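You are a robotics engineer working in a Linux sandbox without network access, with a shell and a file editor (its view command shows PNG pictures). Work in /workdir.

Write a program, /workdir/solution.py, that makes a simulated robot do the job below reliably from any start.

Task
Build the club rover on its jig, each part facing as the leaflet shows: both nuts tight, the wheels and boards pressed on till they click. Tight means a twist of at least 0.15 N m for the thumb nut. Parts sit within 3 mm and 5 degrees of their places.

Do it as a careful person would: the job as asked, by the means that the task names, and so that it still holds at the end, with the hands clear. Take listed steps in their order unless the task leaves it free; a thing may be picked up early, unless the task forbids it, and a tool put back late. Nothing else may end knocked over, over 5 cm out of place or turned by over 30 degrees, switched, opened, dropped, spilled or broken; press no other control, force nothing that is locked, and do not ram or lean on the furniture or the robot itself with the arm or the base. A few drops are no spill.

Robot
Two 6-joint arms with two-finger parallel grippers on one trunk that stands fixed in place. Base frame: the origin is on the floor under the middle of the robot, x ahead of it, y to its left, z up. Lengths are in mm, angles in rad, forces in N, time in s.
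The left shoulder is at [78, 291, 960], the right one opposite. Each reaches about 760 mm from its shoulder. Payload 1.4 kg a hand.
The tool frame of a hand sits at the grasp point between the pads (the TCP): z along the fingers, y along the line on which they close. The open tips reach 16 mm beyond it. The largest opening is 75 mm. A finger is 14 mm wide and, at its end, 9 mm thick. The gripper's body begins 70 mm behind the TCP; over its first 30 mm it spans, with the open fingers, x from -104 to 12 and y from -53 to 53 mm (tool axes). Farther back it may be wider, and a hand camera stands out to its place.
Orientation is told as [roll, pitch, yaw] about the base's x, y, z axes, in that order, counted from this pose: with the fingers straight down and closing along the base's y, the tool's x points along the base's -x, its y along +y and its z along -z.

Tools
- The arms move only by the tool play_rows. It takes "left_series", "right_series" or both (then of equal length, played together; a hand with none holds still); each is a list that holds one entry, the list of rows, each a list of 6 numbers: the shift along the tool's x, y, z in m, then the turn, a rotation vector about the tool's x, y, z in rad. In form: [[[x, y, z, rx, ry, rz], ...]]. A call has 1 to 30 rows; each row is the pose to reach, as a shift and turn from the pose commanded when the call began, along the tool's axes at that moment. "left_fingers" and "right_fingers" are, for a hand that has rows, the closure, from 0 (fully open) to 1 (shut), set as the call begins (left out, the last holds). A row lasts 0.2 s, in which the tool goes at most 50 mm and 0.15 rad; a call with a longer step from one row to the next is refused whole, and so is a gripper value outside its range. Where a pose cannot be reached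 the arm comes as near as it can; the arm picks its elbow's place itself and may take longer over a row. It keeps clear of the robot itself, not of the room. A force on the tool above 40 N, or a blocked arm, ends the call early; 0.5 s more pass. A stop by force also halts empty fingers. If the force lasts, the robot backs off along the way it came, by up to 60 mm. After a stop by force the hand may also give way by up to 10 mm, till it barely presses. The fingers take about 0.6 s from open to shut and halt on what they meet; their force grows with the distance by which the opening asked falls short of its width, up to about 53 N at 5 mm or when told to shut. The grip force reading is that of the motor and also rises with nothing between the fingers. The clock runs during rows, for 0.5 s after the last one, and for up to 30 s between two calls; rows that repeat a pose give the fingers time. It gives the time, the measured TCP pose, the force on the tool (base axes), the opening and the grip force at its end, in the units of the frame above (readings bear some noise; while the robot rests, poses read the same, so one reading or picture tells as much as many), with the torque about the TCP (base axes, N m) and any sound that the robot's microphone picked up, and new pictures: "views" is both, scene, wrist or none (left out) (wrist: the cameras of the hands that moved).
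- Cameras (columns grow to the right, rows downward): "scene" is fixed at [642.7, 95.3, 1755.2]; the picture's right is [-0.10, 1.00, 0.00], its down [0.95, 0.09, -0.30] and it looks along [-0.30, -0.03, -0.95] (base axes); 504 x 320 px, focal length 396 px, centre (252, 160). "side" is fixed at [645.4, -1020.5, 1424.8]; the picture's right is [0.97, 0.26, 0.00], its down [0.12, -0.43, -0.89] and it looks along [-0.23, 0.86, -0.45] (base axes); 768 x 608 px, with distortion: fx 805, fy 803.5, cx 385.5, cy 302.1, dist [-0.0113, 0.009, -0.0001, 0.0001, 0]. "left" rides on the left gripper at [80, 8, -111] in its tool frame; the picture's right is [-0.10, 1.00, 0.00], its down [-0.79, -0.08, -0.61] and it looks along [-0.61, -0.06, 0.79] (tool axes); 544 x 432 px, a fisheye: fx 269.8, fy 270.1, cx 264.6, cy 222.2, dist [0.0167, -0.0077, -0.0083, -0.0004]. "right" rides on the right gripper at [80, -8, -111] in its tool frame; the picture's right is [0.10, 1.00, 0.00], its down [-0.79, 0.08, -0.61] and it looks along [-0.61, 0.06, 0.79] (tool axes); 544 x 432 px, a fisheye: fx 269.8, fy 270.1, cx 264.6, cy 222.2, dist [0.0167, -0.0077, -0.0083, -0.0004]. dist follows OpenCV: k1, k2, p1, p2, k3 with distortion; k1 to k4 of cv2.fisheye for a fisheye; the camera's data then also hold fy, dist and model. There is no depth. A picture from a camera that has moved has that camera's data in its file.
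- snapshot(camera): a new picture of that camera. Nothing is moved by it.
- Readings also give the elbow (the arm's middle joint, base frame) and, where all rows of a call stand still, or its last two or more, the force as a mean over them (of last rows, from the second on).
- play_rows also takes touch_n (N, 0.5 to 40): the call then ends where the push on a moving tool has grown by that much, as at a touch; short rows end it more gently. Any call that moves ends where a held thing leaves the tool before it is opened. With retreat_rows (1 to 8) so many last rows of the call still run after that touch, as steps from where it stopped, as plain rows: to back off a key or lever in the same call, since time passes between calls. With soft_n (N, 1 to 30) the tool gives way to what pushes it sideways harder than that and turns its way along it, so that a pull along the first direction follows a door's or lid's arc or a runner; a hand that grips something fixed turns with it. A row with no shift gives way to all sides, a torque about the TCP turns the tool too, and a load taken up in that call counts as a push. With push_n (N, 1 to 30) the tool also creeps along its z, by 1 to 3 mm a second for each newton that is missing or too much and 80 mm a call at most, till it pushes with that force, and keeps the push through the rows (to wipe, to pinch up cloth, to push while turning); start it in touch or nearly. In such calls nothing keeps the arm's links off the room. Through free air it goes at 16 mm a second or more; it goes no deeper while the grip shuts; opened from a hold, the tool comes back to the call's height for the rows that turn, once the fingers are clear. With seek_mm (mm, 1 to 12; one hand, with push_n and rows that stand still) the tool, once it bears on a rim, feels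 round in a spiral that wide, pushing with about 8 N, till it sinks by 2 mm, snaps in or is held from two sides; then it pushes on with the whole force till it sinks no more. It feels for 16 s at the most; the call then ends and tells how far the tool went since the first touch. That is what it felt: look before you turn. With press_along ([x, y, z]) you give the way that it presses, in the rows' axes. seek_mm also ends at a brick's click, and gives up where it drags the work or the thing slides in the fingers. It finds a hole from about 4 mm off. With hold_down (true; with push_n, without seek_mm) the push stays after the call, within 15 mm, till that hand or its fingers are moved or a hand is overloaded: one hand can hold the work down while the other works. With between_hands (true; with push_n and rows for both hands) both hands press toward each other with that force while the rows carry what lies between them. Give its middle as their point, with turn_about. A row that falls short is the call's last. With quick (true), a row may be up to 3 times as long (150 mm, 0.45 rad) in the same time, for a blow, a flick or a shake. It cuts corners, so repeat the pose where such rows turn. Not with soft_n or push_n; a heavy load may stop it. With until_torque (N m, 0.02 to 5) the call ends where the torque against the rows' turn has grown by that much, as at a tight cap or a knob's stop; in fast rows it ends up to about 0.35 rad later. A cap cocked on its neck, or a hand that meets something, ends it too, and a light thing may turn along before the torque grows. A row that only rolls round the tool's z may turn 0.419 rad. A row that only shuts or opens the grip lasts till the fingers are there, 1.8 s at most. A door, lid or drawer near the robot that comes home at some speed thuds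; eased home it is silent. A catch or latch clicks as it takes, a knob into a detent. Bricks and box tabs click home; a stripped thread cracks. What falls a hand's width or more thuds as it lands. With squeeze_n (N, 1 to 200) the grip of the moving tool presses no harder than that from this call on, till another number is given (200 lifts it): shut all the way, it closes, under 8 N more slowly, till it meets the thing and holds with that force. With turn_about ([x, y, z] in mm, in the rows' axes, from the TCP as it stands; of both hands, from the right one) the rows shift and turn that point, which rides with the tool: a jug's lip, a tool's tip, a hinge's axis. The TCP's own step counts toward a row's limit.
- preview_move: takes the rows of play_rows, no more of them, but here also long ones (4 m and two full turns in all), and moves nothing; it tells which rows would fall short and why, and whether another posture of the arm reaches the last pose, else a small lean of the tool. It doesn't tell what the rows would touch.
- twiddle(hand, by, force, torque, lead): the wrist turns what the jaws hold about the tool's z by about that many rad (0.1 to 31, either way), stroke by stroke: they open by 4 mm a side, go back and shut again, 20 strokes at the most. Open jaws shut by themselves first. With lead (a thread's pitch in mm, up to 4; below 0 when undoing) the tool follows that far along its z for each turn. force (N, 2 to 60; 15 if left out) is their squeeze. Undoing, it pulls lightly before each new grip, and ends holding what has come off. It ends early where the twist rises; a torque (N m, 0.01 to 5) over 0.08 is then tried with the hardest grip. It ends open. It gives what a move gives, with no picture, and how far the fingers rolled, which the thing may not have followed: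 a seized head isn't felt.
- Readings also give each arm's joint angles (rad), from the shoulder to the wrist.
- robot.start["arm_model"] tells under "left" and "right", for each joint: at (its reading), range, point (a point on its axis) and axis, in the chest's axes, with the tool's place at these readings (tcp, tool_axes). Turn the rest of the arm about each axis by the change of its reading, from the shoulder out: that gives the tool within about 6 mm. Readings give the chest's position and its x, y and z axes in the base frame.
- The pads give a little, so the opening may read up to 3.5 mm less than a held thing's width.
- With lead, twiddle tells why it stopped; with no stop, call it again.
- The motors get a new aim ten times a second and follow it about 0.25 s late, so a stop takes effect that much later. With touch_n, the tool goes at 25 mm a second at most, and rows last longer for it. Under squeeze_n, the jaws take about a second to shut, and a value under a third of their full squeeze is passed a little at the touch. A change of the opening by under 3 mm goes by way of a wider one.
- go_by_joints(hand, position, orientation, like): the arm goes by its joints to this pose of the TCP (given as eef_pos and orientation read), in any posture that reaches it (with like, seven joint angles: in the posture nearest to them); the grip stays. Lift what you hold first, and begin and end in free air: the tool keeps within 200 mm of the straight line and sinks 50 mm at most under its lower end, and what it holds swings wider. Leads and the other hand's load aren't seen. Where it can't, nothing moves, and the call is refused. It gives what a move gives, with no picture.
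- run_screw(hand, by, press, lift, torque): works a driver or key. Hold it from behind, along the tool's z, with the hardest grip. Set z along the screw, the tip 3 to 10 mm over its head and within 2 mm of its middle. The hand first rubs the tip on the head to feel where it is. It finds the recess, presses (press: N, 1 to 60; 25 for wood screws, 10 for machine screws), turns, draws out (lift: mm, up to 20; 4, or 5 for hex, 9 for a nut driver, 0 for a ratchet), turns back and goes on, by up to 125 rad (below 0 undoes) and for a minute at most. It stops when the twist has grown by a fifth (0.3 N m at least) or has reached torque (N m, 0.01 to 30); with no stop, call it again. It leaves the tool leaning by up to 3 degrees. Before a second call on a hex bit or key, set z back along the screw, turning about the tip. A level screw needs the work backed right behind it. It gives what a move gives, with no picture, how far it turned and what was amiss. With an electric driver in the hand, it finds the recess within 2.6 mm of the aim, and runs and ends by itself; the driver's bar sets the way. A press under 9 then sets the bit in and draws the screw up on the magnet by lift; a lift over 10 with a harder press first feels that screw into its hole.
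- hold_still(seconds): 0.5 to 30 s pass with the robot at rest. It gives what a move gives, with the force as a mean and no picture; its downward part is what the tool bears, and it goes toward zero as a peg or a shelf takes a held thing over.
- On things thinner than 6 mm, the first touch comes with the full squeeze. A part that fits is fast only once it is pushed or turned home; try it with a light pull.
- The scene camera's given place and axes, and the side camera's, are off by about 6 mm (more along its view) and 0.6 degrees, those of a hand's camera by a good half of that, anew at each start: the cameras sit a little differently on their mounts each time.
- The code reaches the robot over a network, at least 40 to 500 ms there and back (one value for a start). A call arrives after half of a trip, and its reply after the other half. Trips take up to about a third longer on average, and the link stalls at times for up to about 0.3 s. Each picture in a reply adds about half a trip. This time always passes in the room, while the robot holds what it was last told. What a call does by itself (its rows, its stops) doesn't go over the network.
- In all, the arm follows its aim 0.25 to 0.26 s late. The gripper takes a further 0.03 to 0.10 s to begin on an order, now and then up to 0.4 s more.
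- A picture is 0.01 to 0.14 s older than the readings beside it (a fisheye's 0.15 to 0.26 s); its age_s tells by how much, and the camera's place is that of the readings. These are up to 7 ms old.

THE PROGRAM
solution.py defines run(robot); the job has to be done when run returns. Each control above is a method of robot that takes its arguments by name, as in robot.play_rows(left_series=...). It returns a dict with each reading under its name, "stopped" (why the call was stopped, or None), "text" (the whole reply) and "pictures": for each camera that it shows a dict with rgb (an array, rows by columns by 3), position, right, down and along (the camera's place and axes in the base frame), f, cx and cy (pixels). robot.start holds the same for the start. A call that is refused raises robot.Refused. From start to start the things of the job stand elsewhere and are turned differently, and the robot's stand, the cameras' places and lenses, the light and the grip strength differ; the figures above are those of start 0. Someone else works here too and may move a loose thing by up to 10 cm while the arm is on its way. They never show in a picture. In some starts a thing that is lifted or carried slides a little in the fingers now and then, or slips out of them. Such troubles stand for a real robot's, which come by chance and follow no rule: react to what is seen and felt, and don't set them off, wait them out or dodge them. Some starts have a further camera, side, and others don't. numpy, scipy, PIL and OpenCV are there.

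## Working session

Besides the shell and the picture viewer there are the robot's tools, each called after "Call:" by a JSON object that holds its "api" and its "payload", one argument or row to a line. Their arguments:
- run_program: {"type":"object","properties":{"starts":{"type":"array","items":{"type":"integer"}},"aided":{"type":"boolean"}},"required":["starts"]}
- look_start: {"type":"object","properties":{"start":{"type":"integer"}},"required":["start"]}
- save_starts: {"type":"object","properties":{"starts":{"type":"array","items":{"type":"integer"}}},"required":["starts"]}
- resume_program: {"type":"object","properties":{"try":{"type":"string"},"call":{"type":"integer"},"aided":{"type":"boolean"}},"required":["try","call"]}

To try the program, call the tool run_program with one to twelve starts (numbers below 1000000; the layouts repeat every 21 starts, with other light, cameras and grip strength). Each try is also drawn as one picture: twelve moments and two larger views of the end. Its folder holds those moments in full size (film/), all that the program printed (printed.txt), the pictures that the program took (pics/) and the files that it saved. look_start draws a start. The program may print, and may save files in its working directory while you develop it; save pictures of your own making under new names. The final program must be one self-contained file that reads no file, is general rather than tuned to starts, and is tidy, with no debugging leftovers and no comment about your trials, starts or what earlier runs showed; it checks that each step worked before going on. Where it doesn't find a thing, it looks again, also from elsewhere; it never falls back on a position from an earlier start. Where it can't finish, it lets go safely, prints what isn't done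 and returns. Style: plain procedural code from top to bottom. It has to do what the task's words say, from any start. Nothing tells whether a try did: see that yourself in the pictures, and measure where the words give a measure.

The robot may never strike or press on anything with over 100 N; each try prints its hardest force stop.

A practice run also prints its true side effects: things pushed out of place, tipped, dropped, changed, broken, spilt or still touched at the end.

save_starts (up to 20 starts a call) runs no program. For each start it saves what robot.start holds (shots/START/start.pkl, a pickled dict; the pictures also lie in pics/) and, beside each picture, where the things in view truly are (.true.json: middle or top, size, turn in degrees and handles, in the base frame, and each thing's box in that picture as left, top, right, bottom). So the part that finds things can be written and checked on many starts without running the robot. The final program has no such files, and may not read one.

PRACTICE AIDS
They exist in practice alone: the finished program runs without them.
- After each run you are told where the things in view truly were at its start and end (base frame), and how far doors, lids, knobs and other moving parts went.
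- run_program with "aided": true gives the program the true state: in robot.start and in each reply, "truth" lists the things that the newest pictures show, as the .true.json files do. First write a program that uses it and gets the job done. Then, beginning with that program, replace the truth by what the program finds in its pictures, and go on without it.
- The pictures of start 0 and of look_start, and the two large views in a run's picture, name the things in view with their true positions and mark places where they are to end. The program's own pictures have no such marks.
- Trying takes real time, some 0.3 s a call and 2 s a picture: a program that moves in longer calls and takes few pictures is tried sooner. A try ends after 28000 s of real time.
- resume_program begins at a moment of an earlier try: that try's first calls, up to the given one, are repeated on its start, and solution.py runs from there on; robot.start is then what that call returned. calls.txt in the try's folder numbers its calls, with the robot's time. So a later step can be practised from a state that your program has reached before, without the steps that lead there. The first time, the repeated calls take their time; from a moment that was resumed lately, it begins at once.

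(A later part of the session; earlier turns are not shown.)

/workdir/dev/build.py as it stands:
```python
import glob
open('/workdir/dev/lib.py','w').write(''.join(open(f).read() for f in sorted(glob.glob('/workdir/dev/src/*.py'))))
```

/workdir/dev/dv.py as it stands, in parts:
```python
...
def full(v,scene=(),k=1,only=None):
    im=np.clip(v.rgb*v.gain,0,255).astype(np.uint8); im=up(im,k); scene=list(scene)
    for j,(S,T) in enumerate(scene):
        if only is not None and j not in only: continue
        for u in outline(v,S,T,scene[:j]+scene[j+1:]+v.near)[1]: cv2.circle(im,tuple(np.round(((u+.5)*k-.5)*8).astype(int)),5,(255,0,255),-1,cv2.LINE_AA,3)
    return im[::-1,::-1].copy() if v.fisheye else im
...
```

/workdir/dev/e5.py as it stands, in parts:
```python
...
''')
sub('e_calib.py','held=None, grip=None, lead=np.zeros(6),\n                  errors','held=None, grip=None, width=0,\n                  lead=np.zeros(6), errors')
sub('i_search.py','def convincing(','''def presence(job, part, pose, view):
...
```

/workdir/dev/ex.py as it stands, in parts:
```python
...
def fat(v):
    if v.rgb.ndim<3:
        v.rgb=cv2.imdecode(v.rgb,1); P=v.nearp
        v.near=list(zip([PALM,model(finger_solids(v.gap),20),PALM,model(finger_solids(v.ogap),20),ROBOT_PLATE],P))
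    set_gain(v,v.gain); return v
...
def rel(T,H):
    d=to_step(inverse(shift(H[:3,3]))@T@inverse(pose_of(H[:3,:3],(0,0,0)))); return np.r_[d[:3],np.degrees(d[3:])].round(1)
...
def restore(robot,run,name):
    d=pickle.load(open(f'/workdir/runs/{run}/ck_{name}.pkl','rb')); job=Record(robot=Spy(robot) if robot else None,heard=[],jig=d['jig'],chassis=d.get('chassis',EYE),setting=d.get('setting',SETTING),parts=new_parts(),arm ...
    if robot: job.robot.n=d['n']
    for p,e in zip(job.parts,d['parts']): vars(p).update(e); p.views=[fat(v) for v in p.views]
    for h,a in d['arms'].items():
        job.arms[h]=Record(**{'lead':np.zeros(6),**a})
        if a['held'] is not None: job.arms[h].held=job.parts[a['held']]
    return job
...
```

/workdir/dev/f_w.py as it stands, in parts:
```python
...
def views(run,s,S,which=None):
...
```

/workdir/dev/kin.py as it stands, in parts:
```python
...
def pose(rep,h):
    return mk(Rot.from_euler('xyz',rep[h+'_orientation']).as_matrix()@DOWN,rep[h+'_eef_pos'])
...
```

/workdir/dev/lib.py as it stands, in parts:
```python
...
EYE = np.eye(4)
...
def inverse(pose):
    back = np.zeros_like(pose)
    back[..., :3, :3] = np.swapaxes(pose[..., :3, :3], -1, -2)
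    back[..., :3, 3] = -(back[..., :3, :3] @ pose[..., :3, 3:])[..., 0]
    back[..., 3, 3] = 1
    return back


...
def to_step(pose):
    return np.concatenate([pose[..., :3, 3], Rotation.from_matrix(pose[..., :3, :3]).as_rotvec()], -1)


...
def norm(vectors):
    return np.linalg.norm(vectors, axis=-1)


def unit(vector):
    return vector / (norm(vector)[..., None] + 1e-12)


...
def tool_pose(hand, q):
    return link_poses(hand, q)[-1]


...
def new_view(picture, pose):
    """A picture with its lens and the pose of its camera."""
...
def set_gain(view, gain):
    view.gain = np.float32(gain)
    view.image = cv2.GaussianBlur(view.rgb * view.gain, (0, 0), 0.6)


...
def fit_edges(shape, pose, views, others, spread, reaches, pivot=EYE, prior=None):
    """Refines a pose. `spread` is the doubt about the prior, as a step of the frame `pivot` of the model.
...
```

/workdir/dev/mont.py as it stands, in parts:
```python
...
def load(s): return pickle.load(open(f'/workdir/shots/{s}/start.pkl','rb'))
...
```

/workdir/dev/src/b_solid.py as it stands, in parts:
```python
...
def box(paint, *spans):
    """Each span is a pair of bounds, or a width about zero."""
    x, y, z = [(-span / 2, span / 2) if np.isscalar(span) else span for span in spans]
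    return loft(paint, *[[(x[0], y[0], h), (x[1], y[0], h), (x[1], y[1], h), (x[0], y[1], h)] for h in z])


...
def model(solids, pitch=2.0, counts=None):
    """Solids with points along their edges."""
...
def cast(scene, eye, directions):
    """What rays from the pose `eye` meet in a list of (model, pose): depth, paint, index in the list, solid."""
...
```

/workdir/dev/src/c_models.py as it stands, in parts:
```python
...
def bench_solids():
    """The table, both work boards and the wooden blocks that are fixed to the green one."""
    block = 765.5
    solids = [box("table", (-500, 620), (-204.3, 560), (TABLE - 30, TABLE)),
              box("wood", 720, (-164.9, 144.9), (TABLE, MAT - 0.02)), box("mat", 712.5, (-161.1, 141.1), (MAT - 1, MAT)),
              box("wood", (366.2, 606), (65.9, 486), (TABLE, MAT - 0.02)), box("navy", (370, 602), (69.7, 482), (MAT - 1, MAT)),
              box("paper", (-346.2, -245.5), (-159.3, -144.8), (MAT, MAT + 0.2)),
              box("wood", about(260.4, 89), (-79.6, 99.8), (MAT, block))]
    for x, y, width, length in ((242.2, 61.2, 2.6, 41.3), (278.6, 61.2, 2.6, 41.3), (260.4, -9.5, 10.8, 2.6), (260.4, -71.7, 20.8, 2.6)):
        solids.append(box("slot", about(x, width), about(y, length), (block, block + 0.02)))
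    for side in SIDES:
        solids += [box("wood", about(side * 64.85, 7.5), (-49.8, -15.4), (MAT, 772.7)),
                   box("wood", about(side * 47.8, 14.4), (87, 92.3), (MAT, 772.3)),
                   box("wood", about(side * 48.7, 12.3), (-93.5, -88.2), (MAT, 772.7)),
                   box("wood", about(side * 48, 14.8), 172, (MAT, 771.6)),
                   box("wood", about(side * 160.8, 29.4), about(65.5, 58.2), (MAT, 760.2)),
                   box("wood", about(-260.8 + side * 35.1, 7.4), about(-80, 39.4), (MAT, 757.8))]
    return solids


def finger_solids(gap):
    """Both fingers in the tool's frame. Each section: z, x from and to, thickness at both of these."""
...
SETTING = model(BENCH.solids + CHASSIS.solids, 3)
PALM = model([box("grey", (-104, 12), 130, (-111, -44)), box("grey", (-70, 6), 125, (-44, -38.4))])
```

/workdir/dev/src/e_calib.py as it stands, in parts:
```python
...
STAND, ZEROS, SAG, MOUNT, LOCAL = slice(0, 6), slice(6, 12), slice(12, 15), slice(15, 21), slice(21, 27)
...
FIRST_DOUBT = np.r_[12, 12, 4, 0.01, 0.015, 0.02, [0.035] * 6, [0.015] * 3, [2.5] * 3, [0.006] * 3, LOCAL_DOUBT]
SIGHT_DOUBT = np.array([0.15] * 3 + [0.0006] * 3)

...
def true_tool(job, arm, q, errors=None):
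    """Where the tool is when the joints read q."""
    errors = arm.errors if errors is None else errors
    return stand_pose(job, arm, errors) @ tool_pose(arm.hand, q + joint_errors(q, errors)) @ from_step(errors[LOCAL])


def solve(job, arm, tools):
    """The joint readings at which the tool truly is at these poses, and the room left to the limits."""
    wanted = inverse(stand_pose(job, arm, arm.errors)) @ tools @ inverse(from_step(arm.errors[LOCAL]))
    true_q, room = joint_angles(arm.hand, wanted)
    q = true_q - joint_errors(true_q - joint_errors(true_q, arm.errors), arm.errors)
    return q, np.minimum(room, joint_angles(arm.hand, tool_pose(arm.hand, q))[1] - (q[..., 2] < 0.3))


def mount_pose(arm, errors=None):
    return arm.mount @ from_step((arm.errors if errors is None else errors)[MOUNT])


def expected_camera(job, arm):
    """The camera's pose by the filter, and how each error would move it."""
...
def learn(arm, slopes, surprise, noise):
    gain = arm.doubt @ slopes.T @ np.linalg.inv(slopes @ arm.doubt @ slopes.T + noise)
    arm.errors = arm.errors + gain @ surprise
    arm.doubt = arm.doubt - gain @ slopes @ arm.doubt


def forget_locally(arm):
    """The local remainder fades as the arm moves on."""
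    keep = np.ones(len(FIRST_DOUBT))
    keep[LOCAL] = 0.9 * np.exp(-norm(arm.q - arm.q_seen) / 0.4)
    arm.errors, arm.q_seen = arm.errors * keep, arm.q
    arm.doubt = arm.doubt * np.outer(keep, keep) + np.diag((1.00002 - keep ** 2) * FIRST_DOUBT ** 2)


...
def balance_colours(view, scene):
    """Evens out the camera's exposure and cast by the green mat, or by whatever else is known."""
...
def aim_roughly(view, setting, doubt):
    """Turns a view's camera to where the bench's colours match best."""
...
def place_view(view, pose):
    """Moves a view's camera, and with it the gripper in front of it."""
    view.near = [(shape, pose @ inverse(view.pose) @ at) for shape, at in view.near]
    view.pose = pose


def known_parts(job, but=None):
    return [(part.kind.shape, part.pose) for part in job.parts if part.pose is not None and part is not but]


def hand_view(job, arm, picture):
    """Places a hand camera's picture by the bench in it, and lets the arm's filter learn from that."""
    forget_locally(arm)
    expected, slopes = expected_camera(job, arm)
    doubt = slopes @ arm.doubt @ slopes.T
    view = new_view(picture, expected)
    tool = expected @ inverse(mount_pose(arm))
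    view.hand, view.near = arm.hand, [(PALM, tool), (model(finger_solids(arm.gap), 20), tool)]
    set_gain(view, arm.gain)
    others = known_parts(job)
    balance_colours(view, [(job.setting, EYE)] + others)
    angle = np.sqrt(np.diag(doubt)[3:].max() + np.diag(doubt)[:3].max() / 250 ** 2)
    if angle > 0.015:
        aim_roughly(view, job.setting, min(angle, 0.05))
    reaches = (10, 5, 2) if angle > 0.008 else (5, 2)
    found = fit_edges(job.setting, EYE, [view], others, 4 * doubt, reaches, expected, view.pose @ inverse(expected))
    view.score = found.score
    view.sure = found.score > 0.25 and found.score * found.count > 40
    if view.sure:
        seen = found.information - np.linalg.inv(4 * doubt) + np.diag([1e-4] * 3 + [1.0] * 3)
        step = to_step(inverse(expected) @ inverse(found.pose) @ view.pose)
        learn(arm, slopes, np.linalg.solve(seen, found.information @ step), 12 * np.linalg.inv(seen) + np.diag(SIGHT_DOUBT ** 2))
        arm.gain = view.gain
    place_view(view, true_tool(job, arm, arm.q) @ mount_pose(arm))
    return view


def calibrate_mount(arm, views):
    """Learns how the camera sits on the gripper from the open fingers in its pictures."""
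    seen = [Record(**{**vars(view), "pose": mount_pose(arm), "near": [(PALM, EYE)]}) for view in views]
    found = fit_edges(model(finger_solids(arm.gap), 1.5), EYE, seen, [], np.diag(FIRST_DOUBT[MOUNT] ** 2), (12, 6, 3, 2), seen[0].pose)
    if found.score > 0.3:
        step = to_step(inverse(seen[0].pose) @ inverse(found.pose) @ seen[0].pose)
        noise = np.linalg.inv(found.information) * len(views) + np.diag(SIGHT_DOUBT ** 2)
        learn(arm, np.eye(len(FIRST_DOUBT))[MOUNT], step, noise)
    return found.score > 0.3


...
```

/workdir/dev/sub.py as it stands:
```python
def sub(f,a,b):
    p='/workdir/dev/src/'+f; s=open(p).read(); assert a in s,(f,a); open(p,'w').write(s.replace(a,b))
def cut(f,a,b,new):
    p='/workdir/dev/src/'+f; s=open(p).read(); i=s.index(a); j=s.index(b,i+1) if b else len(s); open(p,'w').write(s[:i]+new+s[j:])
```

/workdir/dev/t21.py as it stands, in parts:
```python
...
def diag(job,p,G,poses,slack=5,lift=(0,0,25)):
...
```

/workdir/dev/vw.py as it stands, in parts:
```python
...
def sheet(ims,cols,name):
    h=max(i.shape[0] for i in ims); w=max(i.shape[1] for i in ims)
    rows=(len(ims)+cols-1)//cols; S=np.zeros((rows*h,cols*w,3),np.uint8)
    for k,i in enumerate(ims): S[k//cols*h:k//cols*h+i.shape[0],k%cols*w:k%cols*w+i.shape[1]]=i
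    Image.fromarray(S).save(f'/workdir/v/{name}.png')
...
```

View /workdir/v/a.png

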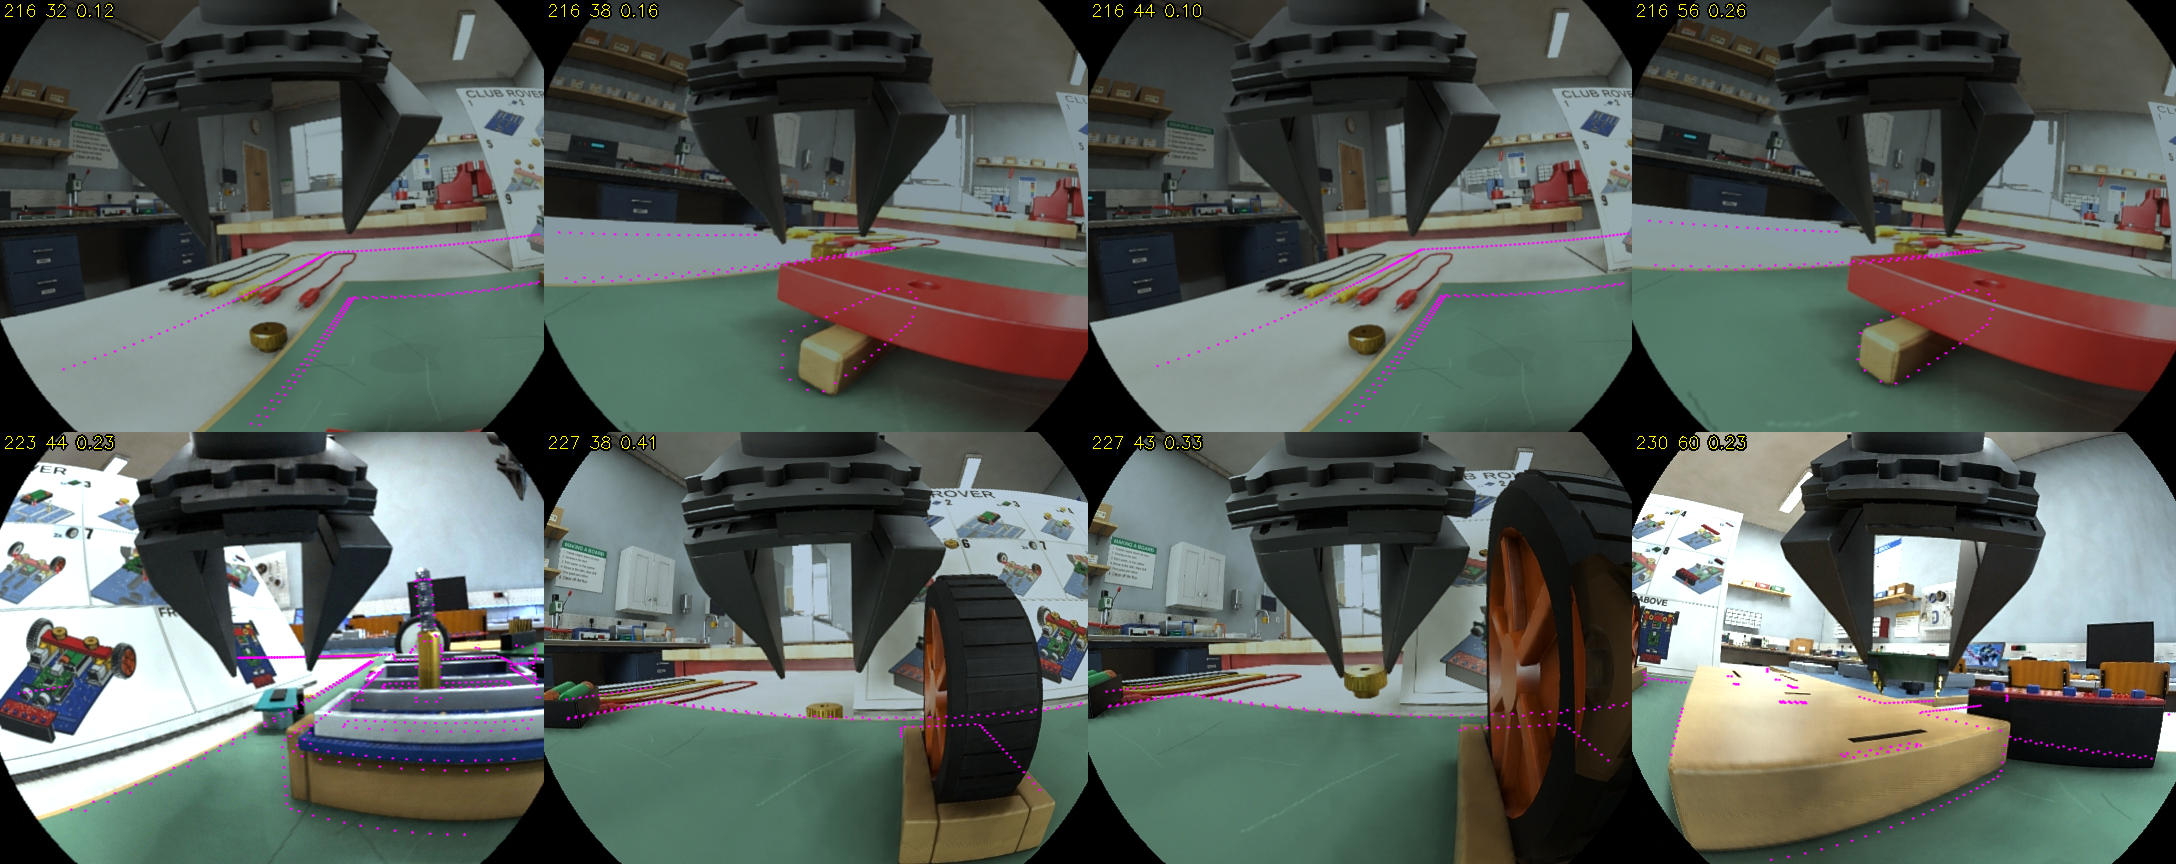

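```bash
cd /workdir/dev/src; cat b_solid.py; sed -n 1,205p a_geom.py
```

```text
# ---------------------------------------------------------------- painted convex solids

# Typical colour, and how widely the brightness varies.
PAINTS = {
    "mat": (82, 118, 101, 1), "wood": (158, 137, 92, 1), "table": (199, 204, 198, 1), "paper": (209, 211, 207, 1),
    "blue": (28, 59, 127, 1), "navy": (71, 98, 127, 1), "white": (195, 203, 205, 1.2), "socket": (48, 53, 60, 1),
    "slot": (34, 36, 37, 1), "stud": (90, 78, 47, 1.5), "steel": (120, 128, 124, 2.2), "grey": (58, 60, 66, 1.2),
    "black": (30, 31, 33, 1.1), "brass": (112, 91, 33, 2), "bore": (55, 42, 15, 1.3), "yellow": (210, 183, 33, 1.2),
    "red": (180, 40, 37, 1.1), "hole": (55, 35, 32, 1.5), "orange": (155, 66, 24, 1.3), "hub": (100, 106, 100, 1.4),
    "cell": (39, 128, 70, 1.1), "copper": (160, 80, 42, 1.3), "green": (29, 90, 46, 1.1), "maroon": (138, 35, 31, 1.1),
    "trimmer": (45, 90, 185, 1), "teal": (28, 92, 96, 1.2), "mesh": (70, 76, 79, 1.2), "gold": (150, 135, 75, 1.6),
}
PAINT_INDEX = {name: index for index, name in enumerate(PAINTS)}


def tone(rgb):
    """Two hue values and the log of the brightness, scaled so that 1 is a typical spread."""
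    red, green, blue = np.moveaxis(np.asarray(rgb, np.float32), -1, 0)
    total = red + green + blue + 60
    return np.stack([11 * (red - green) / total, 6.5 * (red + green - 2 * blue) / total, 2.2 * np.log(total)], -1)


COLOURS = np.array([paint[:3] for paint in PAINTS.values()], float)
TONES = tone(COLOURS)
TONE_SPREADS = np.array([(1, 1, paint[3]) for paint in PAINTS.values()], np.float32)


def likeness(tones, paint):
    """From 1 to 0: how well tones fit a paint. Paint -1 is unknown."""
    unlike = (((tones - TONES[paint]) / TONE_SPREADS[paint]) ** 2).sum(-1)
    return np.where(paint < 0, 0.5, 1 / (1 + unlike / 2.5))


def loft(paint, *rings):
    """Convex solid through rings of corners."""
    rings = np.array(rings, float)
    corners = rings.reshape(-1, 3)
    planes = ConvexHull(corners).equations
    planes = planes[np.unique(planes.round(4) + 0.0, axis=0, return_index=True)[1]]
    edges = np.concatenate([np.stack([rings, np.roll(rings, 1, 1)], 2), np.stack([rings[:-1], rings[1:]], 2)])
    middle = (corners.min(0) + corners.max(0)) / 2
    return Record(paint=PAINT_INDEX[paint], planes=planes, edges=edges.reshape(-1, 2, 3), corners=corners,
                  middle=middle, radius=norm(corners - middle).max())


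def box(paint, *spans):
    """Each span is a pair of bounds, or a width about zero."""
    x, y, z = [(-span / 2, span / 2) if np.isscalar(span) else span for span in spans]
    return loft(paint, *[[(x[0], y[0], h), (x[1], y[0], h), (x[1], y[1], h), (x[0], y[1], h)] for h in z])


def about(middle, width):
    return middle - width / 2, middle + width / 2


def rod(paint, axis, middle, *stations, sides=16):
    """Round solid along an axis; each station is a place on the axis and the diameter there."""
    angles = np.arange(sides) * 2 * np.pi / sides
    circle = np.c_[np.cos(angles), np.sin(angles)] * (1 + (np.pi / sides) ** 2 / 3) / 2
    return loft(paint, *[np.insert(circle * across + middle, axis, at, 1) for at, across in stations])


def moved(solid, pose):
    normals = solid.planes[:, :3] @ pose[:3, :3].T
    return Record(paint=solid.paint, planes=np.c_[normals, solid.planes[:, 3] - normals @ pose[:3, 3]], edges=carry(pose, solid.edges),
                  corners=carry(pose, solid.corners), middle=carry(pose, solid.middle), radius=solid.radius)


def model(solids, pitch=2.0, counts=None):
    """Solids with points along their edges."""
    edges = np.concatenate([solid.edges for solid in solids])
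    owner = np.repeat(np.arange(len(solids)), [len(solid.edges) for solid in solids])
    along = edges[:, 1] - edges[:, 0]
    if counts is None:
        counts = np.maximum(1, np.round(norm(along) / np.maximum(pitch, 0.35 * np.sqrt(norm(along))))).astype(int)
    edge = np.repeat(np.arange(len(edges)), counts)
    share = np.concatenate([(np.arange(count) + 0.5) / count for count in counts])
    return Record(solids=solids, counts=counts, points=edges[edge, 0] + along[edge] * share[:, None],
                  along=unit(along[edge]), owner=owner[edge], corners=np.concatenate([s.corners for s in solids]),
                  middles=np.array([s.middle for s in solids]), radii=np.array([s.radius for s in solids]))


def cast(scene, eye, directions):
    """What rays from the pose `eye` meet in a list of (model, pose): depth, paint, index in the list, solid."""
    depth = np.full(len(directions), 1e4)
    paint, thing, piece = np.full((3, len(directions)), -1)
    for index, (shape, pose) in enumerate(scene):
        local = inverse(pose) @ eye
        origin, ways = local[:3, 3], directions @ local[:3, :3].T
        toward = shape.middles - origin
        tangent = (toward ** 2).sum(1) - shape.radii ** 2
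        passes = (toward @ ways.T > np.sqrt(np.maximum(tangent, 0))[:, None]) | (tangent < 0)[:, None]
        for number in np.flatnonzero(passes.any(1)):
            solid, chosen = shape.solids[number], np.flatnonzero(passes[number])
            slope = solid.planes[:, :3] @ ways[chosen].T + 1e-12
            reach = -(solid.planes[:, :3] @ origin + solid.planes[:, 3])[:, None] / slope
            enters, leaves = np.where(slope < 0, reach, -1e9).max(0), np.where(slope > 0, reach, 1e9).min(0)
            hit = (enters < leaves) & (enters > 0) & (enters < depth[chosen])
            chosen = chosen[hit]
            depth[chosen], paint[chosen], thing[chosen], piece[chosen] = enters[hit], solid.paint, index, number
    return depth, paint, thing, piece


def distance_to(shape, points):
    """Lower bound of each point's distance from a model; negative inside."""
    return np.min([(points @ s.planes[:, :3].T + s.planes[:, 3]).max(-1) for s in shape.solids], 0)
"""Builds the club rover on its jig.

Lengths are in mm. Poses are 4 x 4 matrices in the jig frame unless said otherwise: its origin lies on the
floor under the middle of the chassis, x runs along the wheels' axle, y toward the leaflet and z up.
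"""
from contextlib import suppress
from functools import lru_cache
from types import SimpleNamespace as Record

import cv2
import numpy as np
from scipy.ndimage import gaussian_filter
from scipy.spatial import ConvexHull
from scipy.spatial.transform import Rotation

HANDS = ("left", "right")
OTHER = {"left": "right", "right": "left"}
EYE = np.eye(4)
UP = np.array([0, 0, 1.0])


class Trouble(Exception):
    """A step did not work out as planned."""


# ---------------------------------------------------------------- poses

def shift(*xyz):
    pose = np.eye(4)
    pose[:3, 3] = np.ravel(xyz)
    return pose


def turn(axis, angle):
    """Pose (or stack of poses) turned about a coordinate axis."""
    angle = np.asarray(angle, float)
    pose = np.zeros(angle.shape + (4, 4))
    i, j = (axis + 1) % 3, (axis + 2) % 3
    pose[..., axis, axis] = pose[..., 3, 3] = 1
    pose[..., i, i] = pose[..., j, j] = np.cos(angle)
    pose[..., j, i] = np.sin(angle)
    pose[..., i, j] = -np.sin(angle)
    return pose


def pose_of(axes, place):
    pose = shift(place)
    pose[:3, :3] = axes
    return pose


def inverse(pose):
    back = np.zeros_like(pose)
    back[..., :3, :3] = np.swapaxes(pose[..., :3, :3], -1, -2)
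    back[..., :3, 3] = -(back[..., :3, :3] @ pose[..., :3, 3:])[..., 0]
    back[..., 3, 3] = 1
    return back


def from_step(step):
    """Pose from a shift and a rotation vector."""
    return pose_of(Rotation.from_rotvec(step[3:]).as_matrix(), step[:3])


def to_step(pose):
    return np.concatenate([pose[..., :3, 3], Rotation.from_matrix(pose[..., :3, :3]).as_rotvec()], -1)


def carry(pose, points):
    """Points moved by a pose, or by each of a stack of poses."""
    if pose.ndim == 2:
        return points @ pose[:3, :3].T + pose[:3, 3]
    return points @ np.swapaxes(pose[..., :3, :3], -1, -2) + pose[..., None, :3, 3]


def norm(vectors):
    return np.linalg.norm(vectors, axis=-1)


def unit(vector):
    return vector / (norm(vector)[..., None] + 1e-12)


def apart(a, b):
    """Distance and angle (degrees) between two poses."""
    step = to_step(inverse(a) @ b)
    return norm(step[..., :3]), np.degrees(norm(step[..., 3:]))


# ---------------------------------------------------------------- the arms' geometry (robot's base frame)

ARM_FOOT = {"left": np.array([60.0, 300, 960]), "right": np.array([60.0, -300, 960])}
SHOULDER, UPPER_ARM, FOREARM, WRIST, HAND = 20.0, 264.0, (245.0, 0, 60.0), 74.0, (44.0, 0, 166.3)
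JOINT_LOW = np.array([-2.5, -1.535, 0.035, -1.535, -1.535, -2.059])
JOINT_HIGH = np.array([2.5, 2.059, 3.054, 1.535, 1.535, 2.059])
FINGERS_DOWN = np.diag([-1.0, 1, -1])


def link_poses(hand, q):
    """Upper arm, forearm, both wrist links and tool at these joint angles."""
    upper = shift(ARM_FOOT[hand]) @ turn(2, q[..., 0]) @ shift(SHOULDER, 0, 0) @ turn(1, q[..., 1])
    fore = upper @ shift(0, 0, UPPER_ARM) @ turn(1, q[..., 2] - np.pi / 2)
    wrist = fore @ shift(FOREARM) @ turn(1, q[..., 3] + np.pi / 2)
    flange = wrist @ shift(0, 0, WRIST) @ turn(0, q[..., 4])
    return upper, fore, wrist, flange, flange @ turn(2, q[..., 5]) @ shift(HAND)


def tool_pose(hand, q):
    return link_poses(hand, q)[-1]


def joint_angles(hand, tool):
    """Joint angles for tool poses, and the room left to the nearest limit (negative: out of reach)."""
    x, z = tool[..., :3, 0], tool[..., :3, 2]
    centre = tool[..., :3, 3] - HAND[0] * x - HAND[2] * z - ARM_FOOT[hand]
    swing = np.arctan2(centre[..., 1], centre[..., 0])
    cos, sin = np.cos(swing), np.sin(swing)
    pitch = np.arctan2(-z[..., 2], z[..., 0] * cos + z[..., 1] * sin)
    lean = np.arcsin(np.clip(z[..., 0] * sin - z[..., 1] * cos, -1, 1))
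    out = np.hypot(centre[..., 0], centre[..., 1]) - SHOULDER - WRIST * np.cos(pitch)
    up = centre[..., 2] + WRIST * np.sin(pitch)
    span, fore = np.hypot(out, up), np.hypot(FOREARM[0], FOREARM[2])
    bend = np.arccos(np.clip((span ** 2 - UPPER_ARM ** 2 - fore ** 2) / (2 * UPPER_ARM * fore), -1, 1))
    shoulder = np.arctan2(out, up) - np.arctan2(fore * np.sin(bend), UPPER_ARM + fore * np.cos(bend))
    elbow = bend + np.arctan2(FOREARM[2], FOREARM[0])
    level = np.stack([-np.sin(pitch) * cos, -np.sin(pitch) * sin, -np.cos(pitch)], -1)
    roll = np.arctan2((np.cross(level, x) * z).sum(-1), (level * x).sum(-1))
    q = np.stack([swing, shoulder, elbow, pitch - shoulder - elbow + np.pi / 2, lean, roll], -1)
    room = np.minimum(q - JOINT_LOW, JOINT_HIGH - q).min(-1)
    return q, np.minimum(room, (UPPER_ARM + fore - span) / 100)


def read_pose(reply, hand):
    axes = Rotation.from_euler("xyz", reply[hand + "_orientation"]).as_matrix() @ FINGERS_DOWN
    return pose_of(axes, reply[hand + "_eef_pos"])


def pointing(place, heading, tilt=0.0):
    """Tool pose with the fingers tilted from straight down toward a heading (both in degrees)."""
    return shift(place) @ turn(2, np.radians(heading)) @ turn(1, -np.radians(tilt)) @ pose_of(FINGERS_DOWN, (0, 0, 0))


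# ---------------------------------------------------------------- cameras

def camera_pose(picture):
    u, _, v = np.linalg.svd(np.array([picture["right"], picture["down"], picture["along"]]).T)
    return pose_of(u @ v, picture["position"])


def project(view, points):
    """Pixels of points given in the camera's axes."""
    x, y, z = points[..., 0], points[..., 1], points[..., 2]
    if view.fisheye:
        radius = np.hypot(x, y) + 1e-9
        angle = np.arctan2(radius, z)
        scale = angle * np.polyval(view.bend, np.minimum(angle * angle, 1.9)) / radius
    else:
        z = np.maximum(z, 1)
        scale = np.polyval(view.bend, np.minimum((x * x + y * y) / (z * z), 1)) / z
    return np.stack([x * scale, y * scale], -1) * view.focal + view.centre


def rays(view, pixels):
    """Unit rays through pixels, in the camera's axes."""
    flat = (pixels - view.centre) / view.focal
    radius = norm(flat)[..., None] + 1e-9
    angle = radius
    for _ in range(4):
        angle = radius / np.polyval(view.bend, np.minimum(angle * angle, 1.9))
    if not view.fisheye:
        angle = np.arctan(angle)
    return np.concatenate([flat / radius * np.sin(angle), np.cos(angle)], -1)


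def in_picture(view, pixels):
    inside = ((pixels > 3) & (pixels < np.array(view.rgb.shape[1::-1]) - 4)).all(-1)
    return inside & (norm(pixels - view.centre) < view.focal[0]) if view.fisheye else inside


def sample(image, pixels):
    """Values of an image at a 2-D array of pixels."""
    return cv2.remap(image, pixels.astype(np.float32), None, cv2.INTER_LINEAR, borderMode=cv2.BORDER_REPLICATE)


def pixel_grid(view, pitch):
    rows, columns = view.rgb.shape[:2]
    grid = np.mgrid[pitch // 2:columns:pitch, pitch // 2:rows:pitch].reshape(2, -1).T
    return grid[in_picture(view, grid)]


def new_view(picture, pose):
    """A picture with its lens and the pose of its camera."""
    fisheye = picture.get("model") == "fisheye"
    k = list(picture["dist"]) if picture.get("dist") is not None else [0] * 5
    view = Record(rgb=picture["rgb"], pose=pose, fisheye=fisheye, near=[], hand=None,
                  bend=k[3::-1] + [1] if fisheye else [k[4], k[1], k[0], 1],
                  focal=np.array([picture["f"], picture.get("fy") or picture["f"]]),
                  centre=np.array([picture["cx"], picture["cy"]]) - 0.5)
    set_gain(view, np.ones(3))
    return view


def set_gain(view, gain):
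    view.gain = np.float32(gain)
    view.image = cv2.GaussianBlur(view.rgb * view.gain, (0, 0), 0.6)
```

```bash
cd /workdir/dev; export OMP_NUM_THREADS=1 OPENBLAS_NUM_THREADS=1; cat sub.py; cat > ed.py <<'E'
from sub import *
sub('b_solid.py','''def model(solids, pitch=2.0, counts=None):
    """Solids with points along their edges."""''','''def model(solids, pitch=2.0):
    """Solids with points along their edges, as far out as these are known."""''')
cut('b_solid.py','''    if counts is None:''','''def cast(''','''    counts = np.maximum(1, np.round(norm(along) / np.maximum(pitch, 0.35 * np.sqrt(norm(along))))).astype(int)
    edge = np.repeat(np.arange(len(edges)), counts)
    points = edges[edge, 0] + along[edge] * np.concatenate([(np.arange(count) + 0.5) / count for count in counts])[:, None]
    known = np.abs(points[:, :2]).max(1) < 610
    return Record(solids=solids, points=points[known], along=unit(along[edge[known]]), owner=owner[edge[known]],
                  corners=np.concatenate([solid.corners for solid in solids]),
                  middles=np.array([solid.middle for solid in solids]), radii=np.array([solid.radius for solid in solids]))


''')
sub('c_models.py','box("table", (-500, 620), (-204.3, 560),','box("table", 1240, (-204.3, 620),')
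cut('e_calib.py','def hand_view(','def calibrate_mount','''def sight_bench(job, view, expected, doubt):
    """Fits the bench to a picture whose camera is expected at a pose. `step` leads from there to where it truly is."""
    place_view(view, expected)
    angle = np.sqrt(np.diag(doubt)[3:].max() + np.diag(doubt)[:3].max() / 250 ** 2)
    if angle > 0.015:
        aim_roughly(view, job.setting, min(angle, 0.05))
    reaches = (10, 5, 2) if angle > 0.008 else (5, 2)
    found = fit_edges(job.setting, EYE, [view], known_parts(job), 4 * doubt, reaches, expected, view.pose @ inverse(expected))
    found.step = to_step(inverse(expected) @ inverse(found.pose) @ view.pose)
    found.news = found.information - np.linalg.inv(4 * doubt) + np.diag([1e-4] * 3 + [1.0] * 3)
    return found


def hand_view(job, arm, picture):
    """Places a hand camera's picture by the bench in it, and lets the arm's filter learn from that."""
    forget_locally(arm)
    expected, slopes = expected_camera(job, arm)
    view = new_view(picture, expected)
    tool = expected @ inverse(mount_pose(arm))
    view.hand, view.near = arm.hand, [(PALM, tool), (model(finger_solids(arm.gap), 20), tool)]
    set_gain(view, arm.gain)
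    balance_colours(view, [(job.setting, EYE)] + known_parts(job))
    found = sight_bench(job, view, expected, slopes @ arm.doubt @ slopes.T)
    if found.score < 0.32:
        wider = arm.doubt + np.diag(SURPRISE_DOUBT ** 2)
        anew = sight_bench(job, view, expected, slopes @ wider @ slopes.T)
        print(" [anew", round(found.score, 2), round(anew.score, 2), anew.count, anew.step.round(2), end="]")  #dbg
        if anew.score > max(0.34, 1.3 * found.score) and anew.score * anew.count > 30:
            found, arm.doubt = anew, wider
    view.score = found.score  #dbg
    view.sure = found.score > 0.25 and found.score * found.count > 30
    if view.sure:
        learn(arm, slopes, np.linalg.solve(found.news, found.information @ found.step), 12 * np.linalg.inv(found.news) + np.diag(SIGHT_DOUBT ** 2))
        arm.gain = view.gain
    place_view(view, true_tool(job, arm, arm.q) @ mount_pose(arm))
    return view


''')
sub('e_calib.py','SIGHT_DOUBT = ','SURPRISE_DOUBT = np.r_[np.zeros(LOCAL.start), [3] * 3, [0.015] * 3]\nSIGHT_DOUBT = ')
E
python3 ed.py; python3 build.py; cat > t28.py <<'E'
from ex import *
ims=[]
for r in sys.argv[1:]:
    job=restore(None,r,'0'); job.robot=Record(n=0); job.setting=SETTING
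    print(r)
    for v in pickle.load(open(f'/workdir/runs/{r}/views.pkl','rb')):
        if v.call<=pickle.load(open(f'/workdir/runs/{r}/ck_0.pkl','rb'))['n']: continue
        fat(v); arm=job.arms[v.hand]; arm.q=v.q; arm.gap=v.gap
        for p,(_,T) in zip(job.parts,v.parts): p.pose=T
        pic=dict(rgb=v.rgb,model='fisheye',dist=v.bend[3::-1],f=v.focal[0],fy=v.focal[1],cx=v.centre[0]+.5,cy=v.centre[1]+.5)
        w=lib.hand_view(job,arm,pic); print(' ',v.call,v.hand,round(v.score,2),round(w.score,2),w.sure,rel(w.pose,v.pose),v.q.round(2))
        if not v.sure: ims.append(lab(full(w,[(SETTING,EYE)]),f'{r[-3:]} {v.call} {w.score:.2f}'))
sheet(ims,4,'a')
E
python3 t28.py 042_start216 042_start223 042_start227 042_start230
```

```text
def sub(f,a,b):
    p='/workdir/dev/src/'+f; s=open(p).read(); assert a in s,(f,a); open(p,'w').write(s.replace(a,b))
def cut(f,a,b,new):
    p='/workdir/dev/src/'+f; s=open(p).read(); i=s.index(a); j=s.index(b,i+1) if b else len(s); open(p,'w').write(s[:i]+new+s[j:])
042_start216
 [anew 0.0 0.58 119 [-9.56 -2.08 -8.39  0.04  0.01  0.01]]  32 left 0.12 0.58 True [ 7.4 -3.  -8.3 -1.4 -0.6 -0.1] [-0.08  1.25  0.67  0.2   0.16  0.14]
 [anew 0.12 0.48 109 [-1.86  5.86 -0.56 -0.01  0.01  0.01]]  34 left 0.42 0.48 True [ 1.   0.1 -0.1  0.1  0.2 -0. ] [-0.23  1.17  0.79  0.17 -0.17 -0.1 ]
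  36 left 0.52 0.66 True [ 0.2 -0.1 -0.6  0.2  0.   0. ] [-0.    1.2   0.67  0.24  0.21  0.18]
 [anew 0.09 0.37 66 [ 3.23  2.57 -1.57 -0.   -0.01 -0.01]]  38 left 0.16 0.09 False [ 0.4 -0.3 -0.7  0.1  0.   0. ] [-0.06  1.24  0.93 -0.    0.12 -0.11]
 [anew 0.0 0.58 112 [-5.05  0.04 -7.72  0.03  0.02  0.01]]  44 left 0.1 0.58 True [ 4.4 -1.8 -6.9 -1.  -0.1  0.3] [-0.08  1.26  0.66  0.21  0.14  0.13]
 [anew 0.15 0.5 107 [-2.02  4.25 -1.29 -0.    0.01  0.01]]  46 left 0.43 0.5 True [ 0.7  0.1 -0.7  0.1  0.3  0.1] [-0.23  1.18  0.76  0.19 -0.18 -0.1 ]
  48 left 0.33 0.38 True [ 0.2 -0.2 -0.8  0.2 -0.   0. ] [0.09 1.15 0.66 0.51 0.67 0.62]
  52 left 0.45 0.58 True [ 0.2 -0.4 -0.6  0.2  0.1 -0. ] [-0.09  1.28  0.6   0.26  0.36  0.29]
  54 left 0.42 0.48 True [ 0.3 -0.5 -0.6  0.2  0.1 -0. ] [-0.22  1.23  0.69  0.21 -0.17 -0.1 ]
 [anew 0.31 0.32 69 [ 0.65  1.83 -0.98  0.01 -0.01 -0.01]]  56 left 0.26 0.31 False [ 0.4 -0.5 -0.5  0.2  0.1  0. ] [-0.05  1.23  0.95 -0.02  0.15 -0.15]
  62 left 0.45 0.59 True [ 0.  -0.5 -0.8  0.3  0.1 -0. ] [-0.08  1.28  0.62  0.22  0.15  0.13]
  64 left 0.42 0.49 True [ 0.2 -0.4 -0.6  0.2  0.1 -0. ] [-0.23  1.19  0.72  0.19 -0.17 -0.1 ]
  66 left 0.32 0.36 True [ 0.2 -0.4 -0.5  0.2  0.1  0. ] [0.08 1.17 0.62 0.52 0.67 0.63]
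042_start223
  33 right 0.49 0.51 True [ 0.1 -0.  -0.1  0.1  0.   0. ] [0.48 1.14 0.93 0.3  0.18 0.19]
  38 right 0.47 0.48 True [ 0.  -0.  -0.1  0.   0.   0. ] [0.47 1.31 0.65 0.44 0.19 0.19]
 [anew 0.23 0.41 386 [ 0.54 -2.73 -1.86  0.    0.01  0.01]]  44 left 0.23 0.41 True [-2.  -0.2 -2.7  0.4  0.3  0.2] [-0.23  1.21  0.88  0.32  0.58  0.47]
  50 left 0.46 0.49 True [-0.3 -0.1  0.2  0.1  0.   0. ] [-0.21  1.14  0.85  0.28  0.51  0.32]
  52 left 0.44 0.49 True [-0.  -0.   0.1 -0.  -0.  -0. ] [-0.46  1.01  1.16  0.04 -0.11 -0.16]
  54 left 0.41 0.41 True [-0.   0.   0.1 -0.   0.  -0. ] [-0.27  1.13  0.9   0.5   0.34  0.36]
 [anew 0.31 0.48 584 [ 0.03 -1.76 -0.99 -0.    0.01  0.01]]  61 left 0.42 0.48 True [ 0.1 -0.6 -0.1  0.2  0.1  0.3] [-0.28  1.3   0.61  0.64  0.34  0.34]
  63 left 0.42 0.41 True [ 0.  0.  0. -0.  0.  0.] [-0.65  0.57  1.98 -0.01  0.27  0.21]
  70 left 0.44 0.46 True [ 0.1 -0.   0.1 -0.   0.   0. ] [-0.47  0.73  1.47  0.27  0.26  0.2 ]
  72 left 0.49 0.49 True [ 0.   0.   0.1 -0.   0.  -0. ] [-0.32  1.05  0.83  1.    0.71  1.11]
  74 left 0.52 0.51 True [-0.  -0.   0.4  0.1  0.1 -0. ] [-0.61  1.04  0.84  1.19  0.76  1.4 ]
  76 left 0.52 0.52 True [ 0.  -0.1  0.2  0.   0.1  0. ] [-0.8   0.69  1.48  0.67  0.37  0.67]
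042_start227
  32 left 0.44 0.67 True [ 0.1 -0.3 -0.6  0.2  0.1  0. ] [-0.41  1.26  0.66  0.29  0.07  0.11]
  35 right 0.36 0.4 True [ 0.1 -0.   0.  -0.1 -0.1 -0. ] [ 0.38  1.19  0.75  0.28 -0.34 -0.26]
  38 left 0.41 0.4 True [-0.7 -0.3 -0.5  0.3  0.1 -0. ] [-0.41  1.22  0.92  0.08  0.05  0.03]
  43 left 0.33 0.33 False [-0.4 -0.1 -0.5  0.2  0.1 -0. ] [-0.42  1.48  0.43  0.33  0.02  0.01]
  45 left 0.5 0.5 True [ 0.  -0.  -0.2  0.1  0.   0. ] [-0.88  0.67  1.88 -0.16  0.29  0.33]
  52 left 0.48 0.51 True [ 0.1 -0.1 -0.1  0.   0.   0. ] [-1.    0.61  1.7   0.18  0.2   0.28]
  54 left 0.49 0.51 True [ 0. -0. -0.  0.  0.  0.] [-0.83  0.91  1.09  0.72  0.57  0.92]
042_start230
  33 left 0.53 0.54 True [ 0.1  0.2  0.3 -0.1  0.  -0. ] [-0.73  0.69  1.59  0.53 -0.15 -0.46]
  39 left 0.53 0.53 True [ 0.   0.1  0.1 -0.   0.  -0. ] [-0.71  0.75  1.54  0.51 -0.15 -0.44]
  41 left 0.49 0.5 True [ 0.  0. -0. -0. -0. -0.] [-0.69  0.76  1.53  0.47  0.06  0.12]
  48 right 0.5 0.54 True [ 0.  -0.1 -0.2  0.1  0.   0. ] [ 0.13  1.13  0.76  0.36 -0.54 -0.36]
  50 right 0.52 0.57 True [ 0.3 -0.1 -0.1  0.1  0.1  0. ] [0.37 1.11 0.76 0.33 0.27 0.26]
  52 right 0.49 0.49 True [ 0.1 -0.1  0.   0.   0.   0. ] [ 0.27  1.12  1.14 -0.13  0.24  0.22]
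 [anew 0.24 0.52 146 [ 1.   -2.9  -1.06  0.    0.   -0.01]]  60 right 0.23 0.52 True [-1.  -0.1 -3.1 -0.3 -0.   0.1] [0.24 1.26 0.84 0.03 0.21 0.2 ]
  63 right 0.67 0.69 True [ 0. -0. -0.  0.  0.  0.] [ 0.84  0.86  1.18  1.05 -0.21 -1.44]
  70 right 0.64 0.67 True [ 0.1 -0.1 -0.1  0.   0.   0. ] [ 0.99  0.84  1.16  1.09 -0.21 -1.32]
  72 right 0.45 0.48 True [ 0.3 -0.2 -0.4  0.1  0.1  0. ] [ 0.93  0.46  1.85  0.11 -0.11 -0.04]
  74 right 0.45 0.47 True [ 0.2 -0.1 -0.4  0.1  0.   0. ] [ 0.75  0.46  1.91  0.04 -0.06  0.02]
  76 right 0.5 0.53 True [ 0.1 -0.1 -0.2  0.   0.   0. ] [ 0.51  0.62  1.6   0.34 -0.5  -0.61]
```

```bash
cd /workdir/dev; export OMP_NUM_THREADS=1 OPENBLAS_NUM_THREADS=1; cat > t29.py <<'E'
from ex import *
for r in sys.argv[1:]:
    T=pickle.load(open(f'/workdir/runs/{r}/trace.pkl','rb')); out=[]
    for v in pickle.load(open(f'/workdir/runs/{r}/views.pkl','rb')):
        t=[t for t in T if t.n==v.call-1 and t.hand==v.hand]
        if t:
            d=rel(tool_pose(v.hand,v.q),tool_pose(v.hand,t[0].q)); out.append(f"{v.call}{'' if v.sure else '!'}:{norm(d[:3]):.1f}({t[0].rows})")
    print(r,' '.join(out))
E
python3 t29.py 042_start216 042_start223 042_start227 042_start230 038_start7; grep -n "" /workdir/runs/042_start216/calls.txt | sed -n 28,46p | cut -c1-150
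```

```text
042_start216 6:0.8(13) 8:1.7(6) 10:0.9(6) 12:1.2(7) 14:0.4(8) 16:1.0(7) 18:0.9(7) 20:0.7(13) 22:1.2(12) 24:0.8(11) 26:1.5(12) 28:3.3(14) 30:2.3(7) 32!:1.8(13) 34:1.4(4) 36:1.1(5) 38!:1.4(5) 44!:1.8(4) 46:1.9(4) 48:1.9(8) 52:1.3(5) 54:1.2(6) 56!:1.0(5) 62:5.2(5) 64:0.9(4) 66:1.6(8)
042_start223 6:0.2(12) 8:0.3(5) 10:1.1(7) 12:0.7(7) 14:1.6(10) 16:0.7(24) 18:0.5(12) 20:0.7(7) 22:1.1(7) 25:1.3(5) 27:1.1(7) 29:0.8(8) 31:1.8(8) 33:1.5(13) 38:1.0(4) 44!:0.8(21) 50:1.9(3) 52:0.9(6) 54:1.8(8) 61:0.8(4) 63:0.2(11) 70:0.7(6) 72:0.4(8) 74:0.7(6) 76:0.6(7)
042_start227 6:0.5(17) 8:0.5(6) 10:0.9(6) 12:0.6(5) 14:0.3(10) 16:0.1(10) 18:1.8(9) 20:2.2(6) 22:2.0(8) 24:3.2(22) 26:2.8(6) 28:2.7(5) 30:3.3(7) 32:0.8(9) 35:2.3(15) 38!:0.7(22) 43!:0.5(4) 45:1.3(28) 52:0.6(4) 54:1.1(6)
042_start230 6:0.4(13) 8:0.9(8) 10:0.9(7) 12:0.8(10) 14:0.9(18) 16:1.0(13) 19:1.5(9) 21:1.3(6) 23:1.1(5) 25:1.6(9) 27:0.9(5) 29:1.7(8) 31:1.4(6) 33:0.3(19) 39:0.5(4) 41:0.2(7) 48:2.2(8) 50:0.8(8) 52:0.8(5) 60!:3.7(4) 63:2.6(24) 70:2.5(4) 72:1.5(13) 74:1.8(5) 76:2.0(6)
038_start7 6:0.3(10) 8:0.4(7) 10:0.8(6) 12:0.8(5) 14:0.9(10) 16:0.3(14) 18:0.5(6) 20:0.4(12) 22:1.0(8) 24:1.2(6) 26:2.5(5) 29:0.7(14) 31:1.0(7) 33:0.9(12) 35:1.0(10) 37:1.0(7) 39:0.6(15) 46:2.1(11) 48:1.7(19) 59:1.8(4) 62:0.4(14) 68:0.4(6) 70:1.8(5) 79:1.4(4) 82:0.4(25) 89:0.5(7) 91:1.6(21) 100:0.5(4) 103:1.1(16) 110:1.2(11) 112:1.0(15) 120:1.4(4) 123:0.9(12) 125:1.3(6) 127:1.1(8) 134:1.5(30) 136:0.8(17) 147:1.1(4) 150:1.9(23) 206:0.9(5) 208:1.3(5) 211:0.9(8) 213:0.4(14) 215:0.6(11) 225:2.4(11) 227:1.5(19) 241:0.7(4) 244:0.5(10) 299:1.6(5) 301:1.3(2) 304:1.3(11) 311:1.3(4) 313:1.0(11) 323:0.8(4) 326:1.7(14) 333:1.4(4) 335:0.6(13) 350:1.7(4) 353:0.6(12) 359:1.3(11) 367:1.3(4) 369:0.6(8) 372:0.9(20) 380:0.3(11) 382:1.6(19) 390:1.3(3) 396:0.5(4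) 399:0.6(2) 410:0.4(4) 413:0.4(9) 420:1.0(21) 422:1.8(21) 432:1.3(4) 435:1.5(22) 445:0.7(11) 448:2.1(4) 450:1.0(4) 461:0.7(13) 463:1.6(19) 475:0.5(4)
28:28 51.1 s snapshot
29:29 53.6 s play_rows
30:30 53.8 s snapshot
31:31 87.1 s play_rows
32:32 87.3 s snapshot
33:33 89.3 s play_rows
34:34 89.5 s snapshot
35:35 93.3 s play_rows
36:36 93.5 s snapshot
37:37 102.5 s play_rows
38:38 102.6 s snapshot
39:39 104.1 s play_rows
40:40 105.8 s play_rows
41:41 107.5 s play_rows
42:42 108.5 s play_rows
43:43 110.3 s play_rows
44:44 110.4 s snapshot
45:45 112.3 s play_rows
46:46 112.5 s snapshot
```

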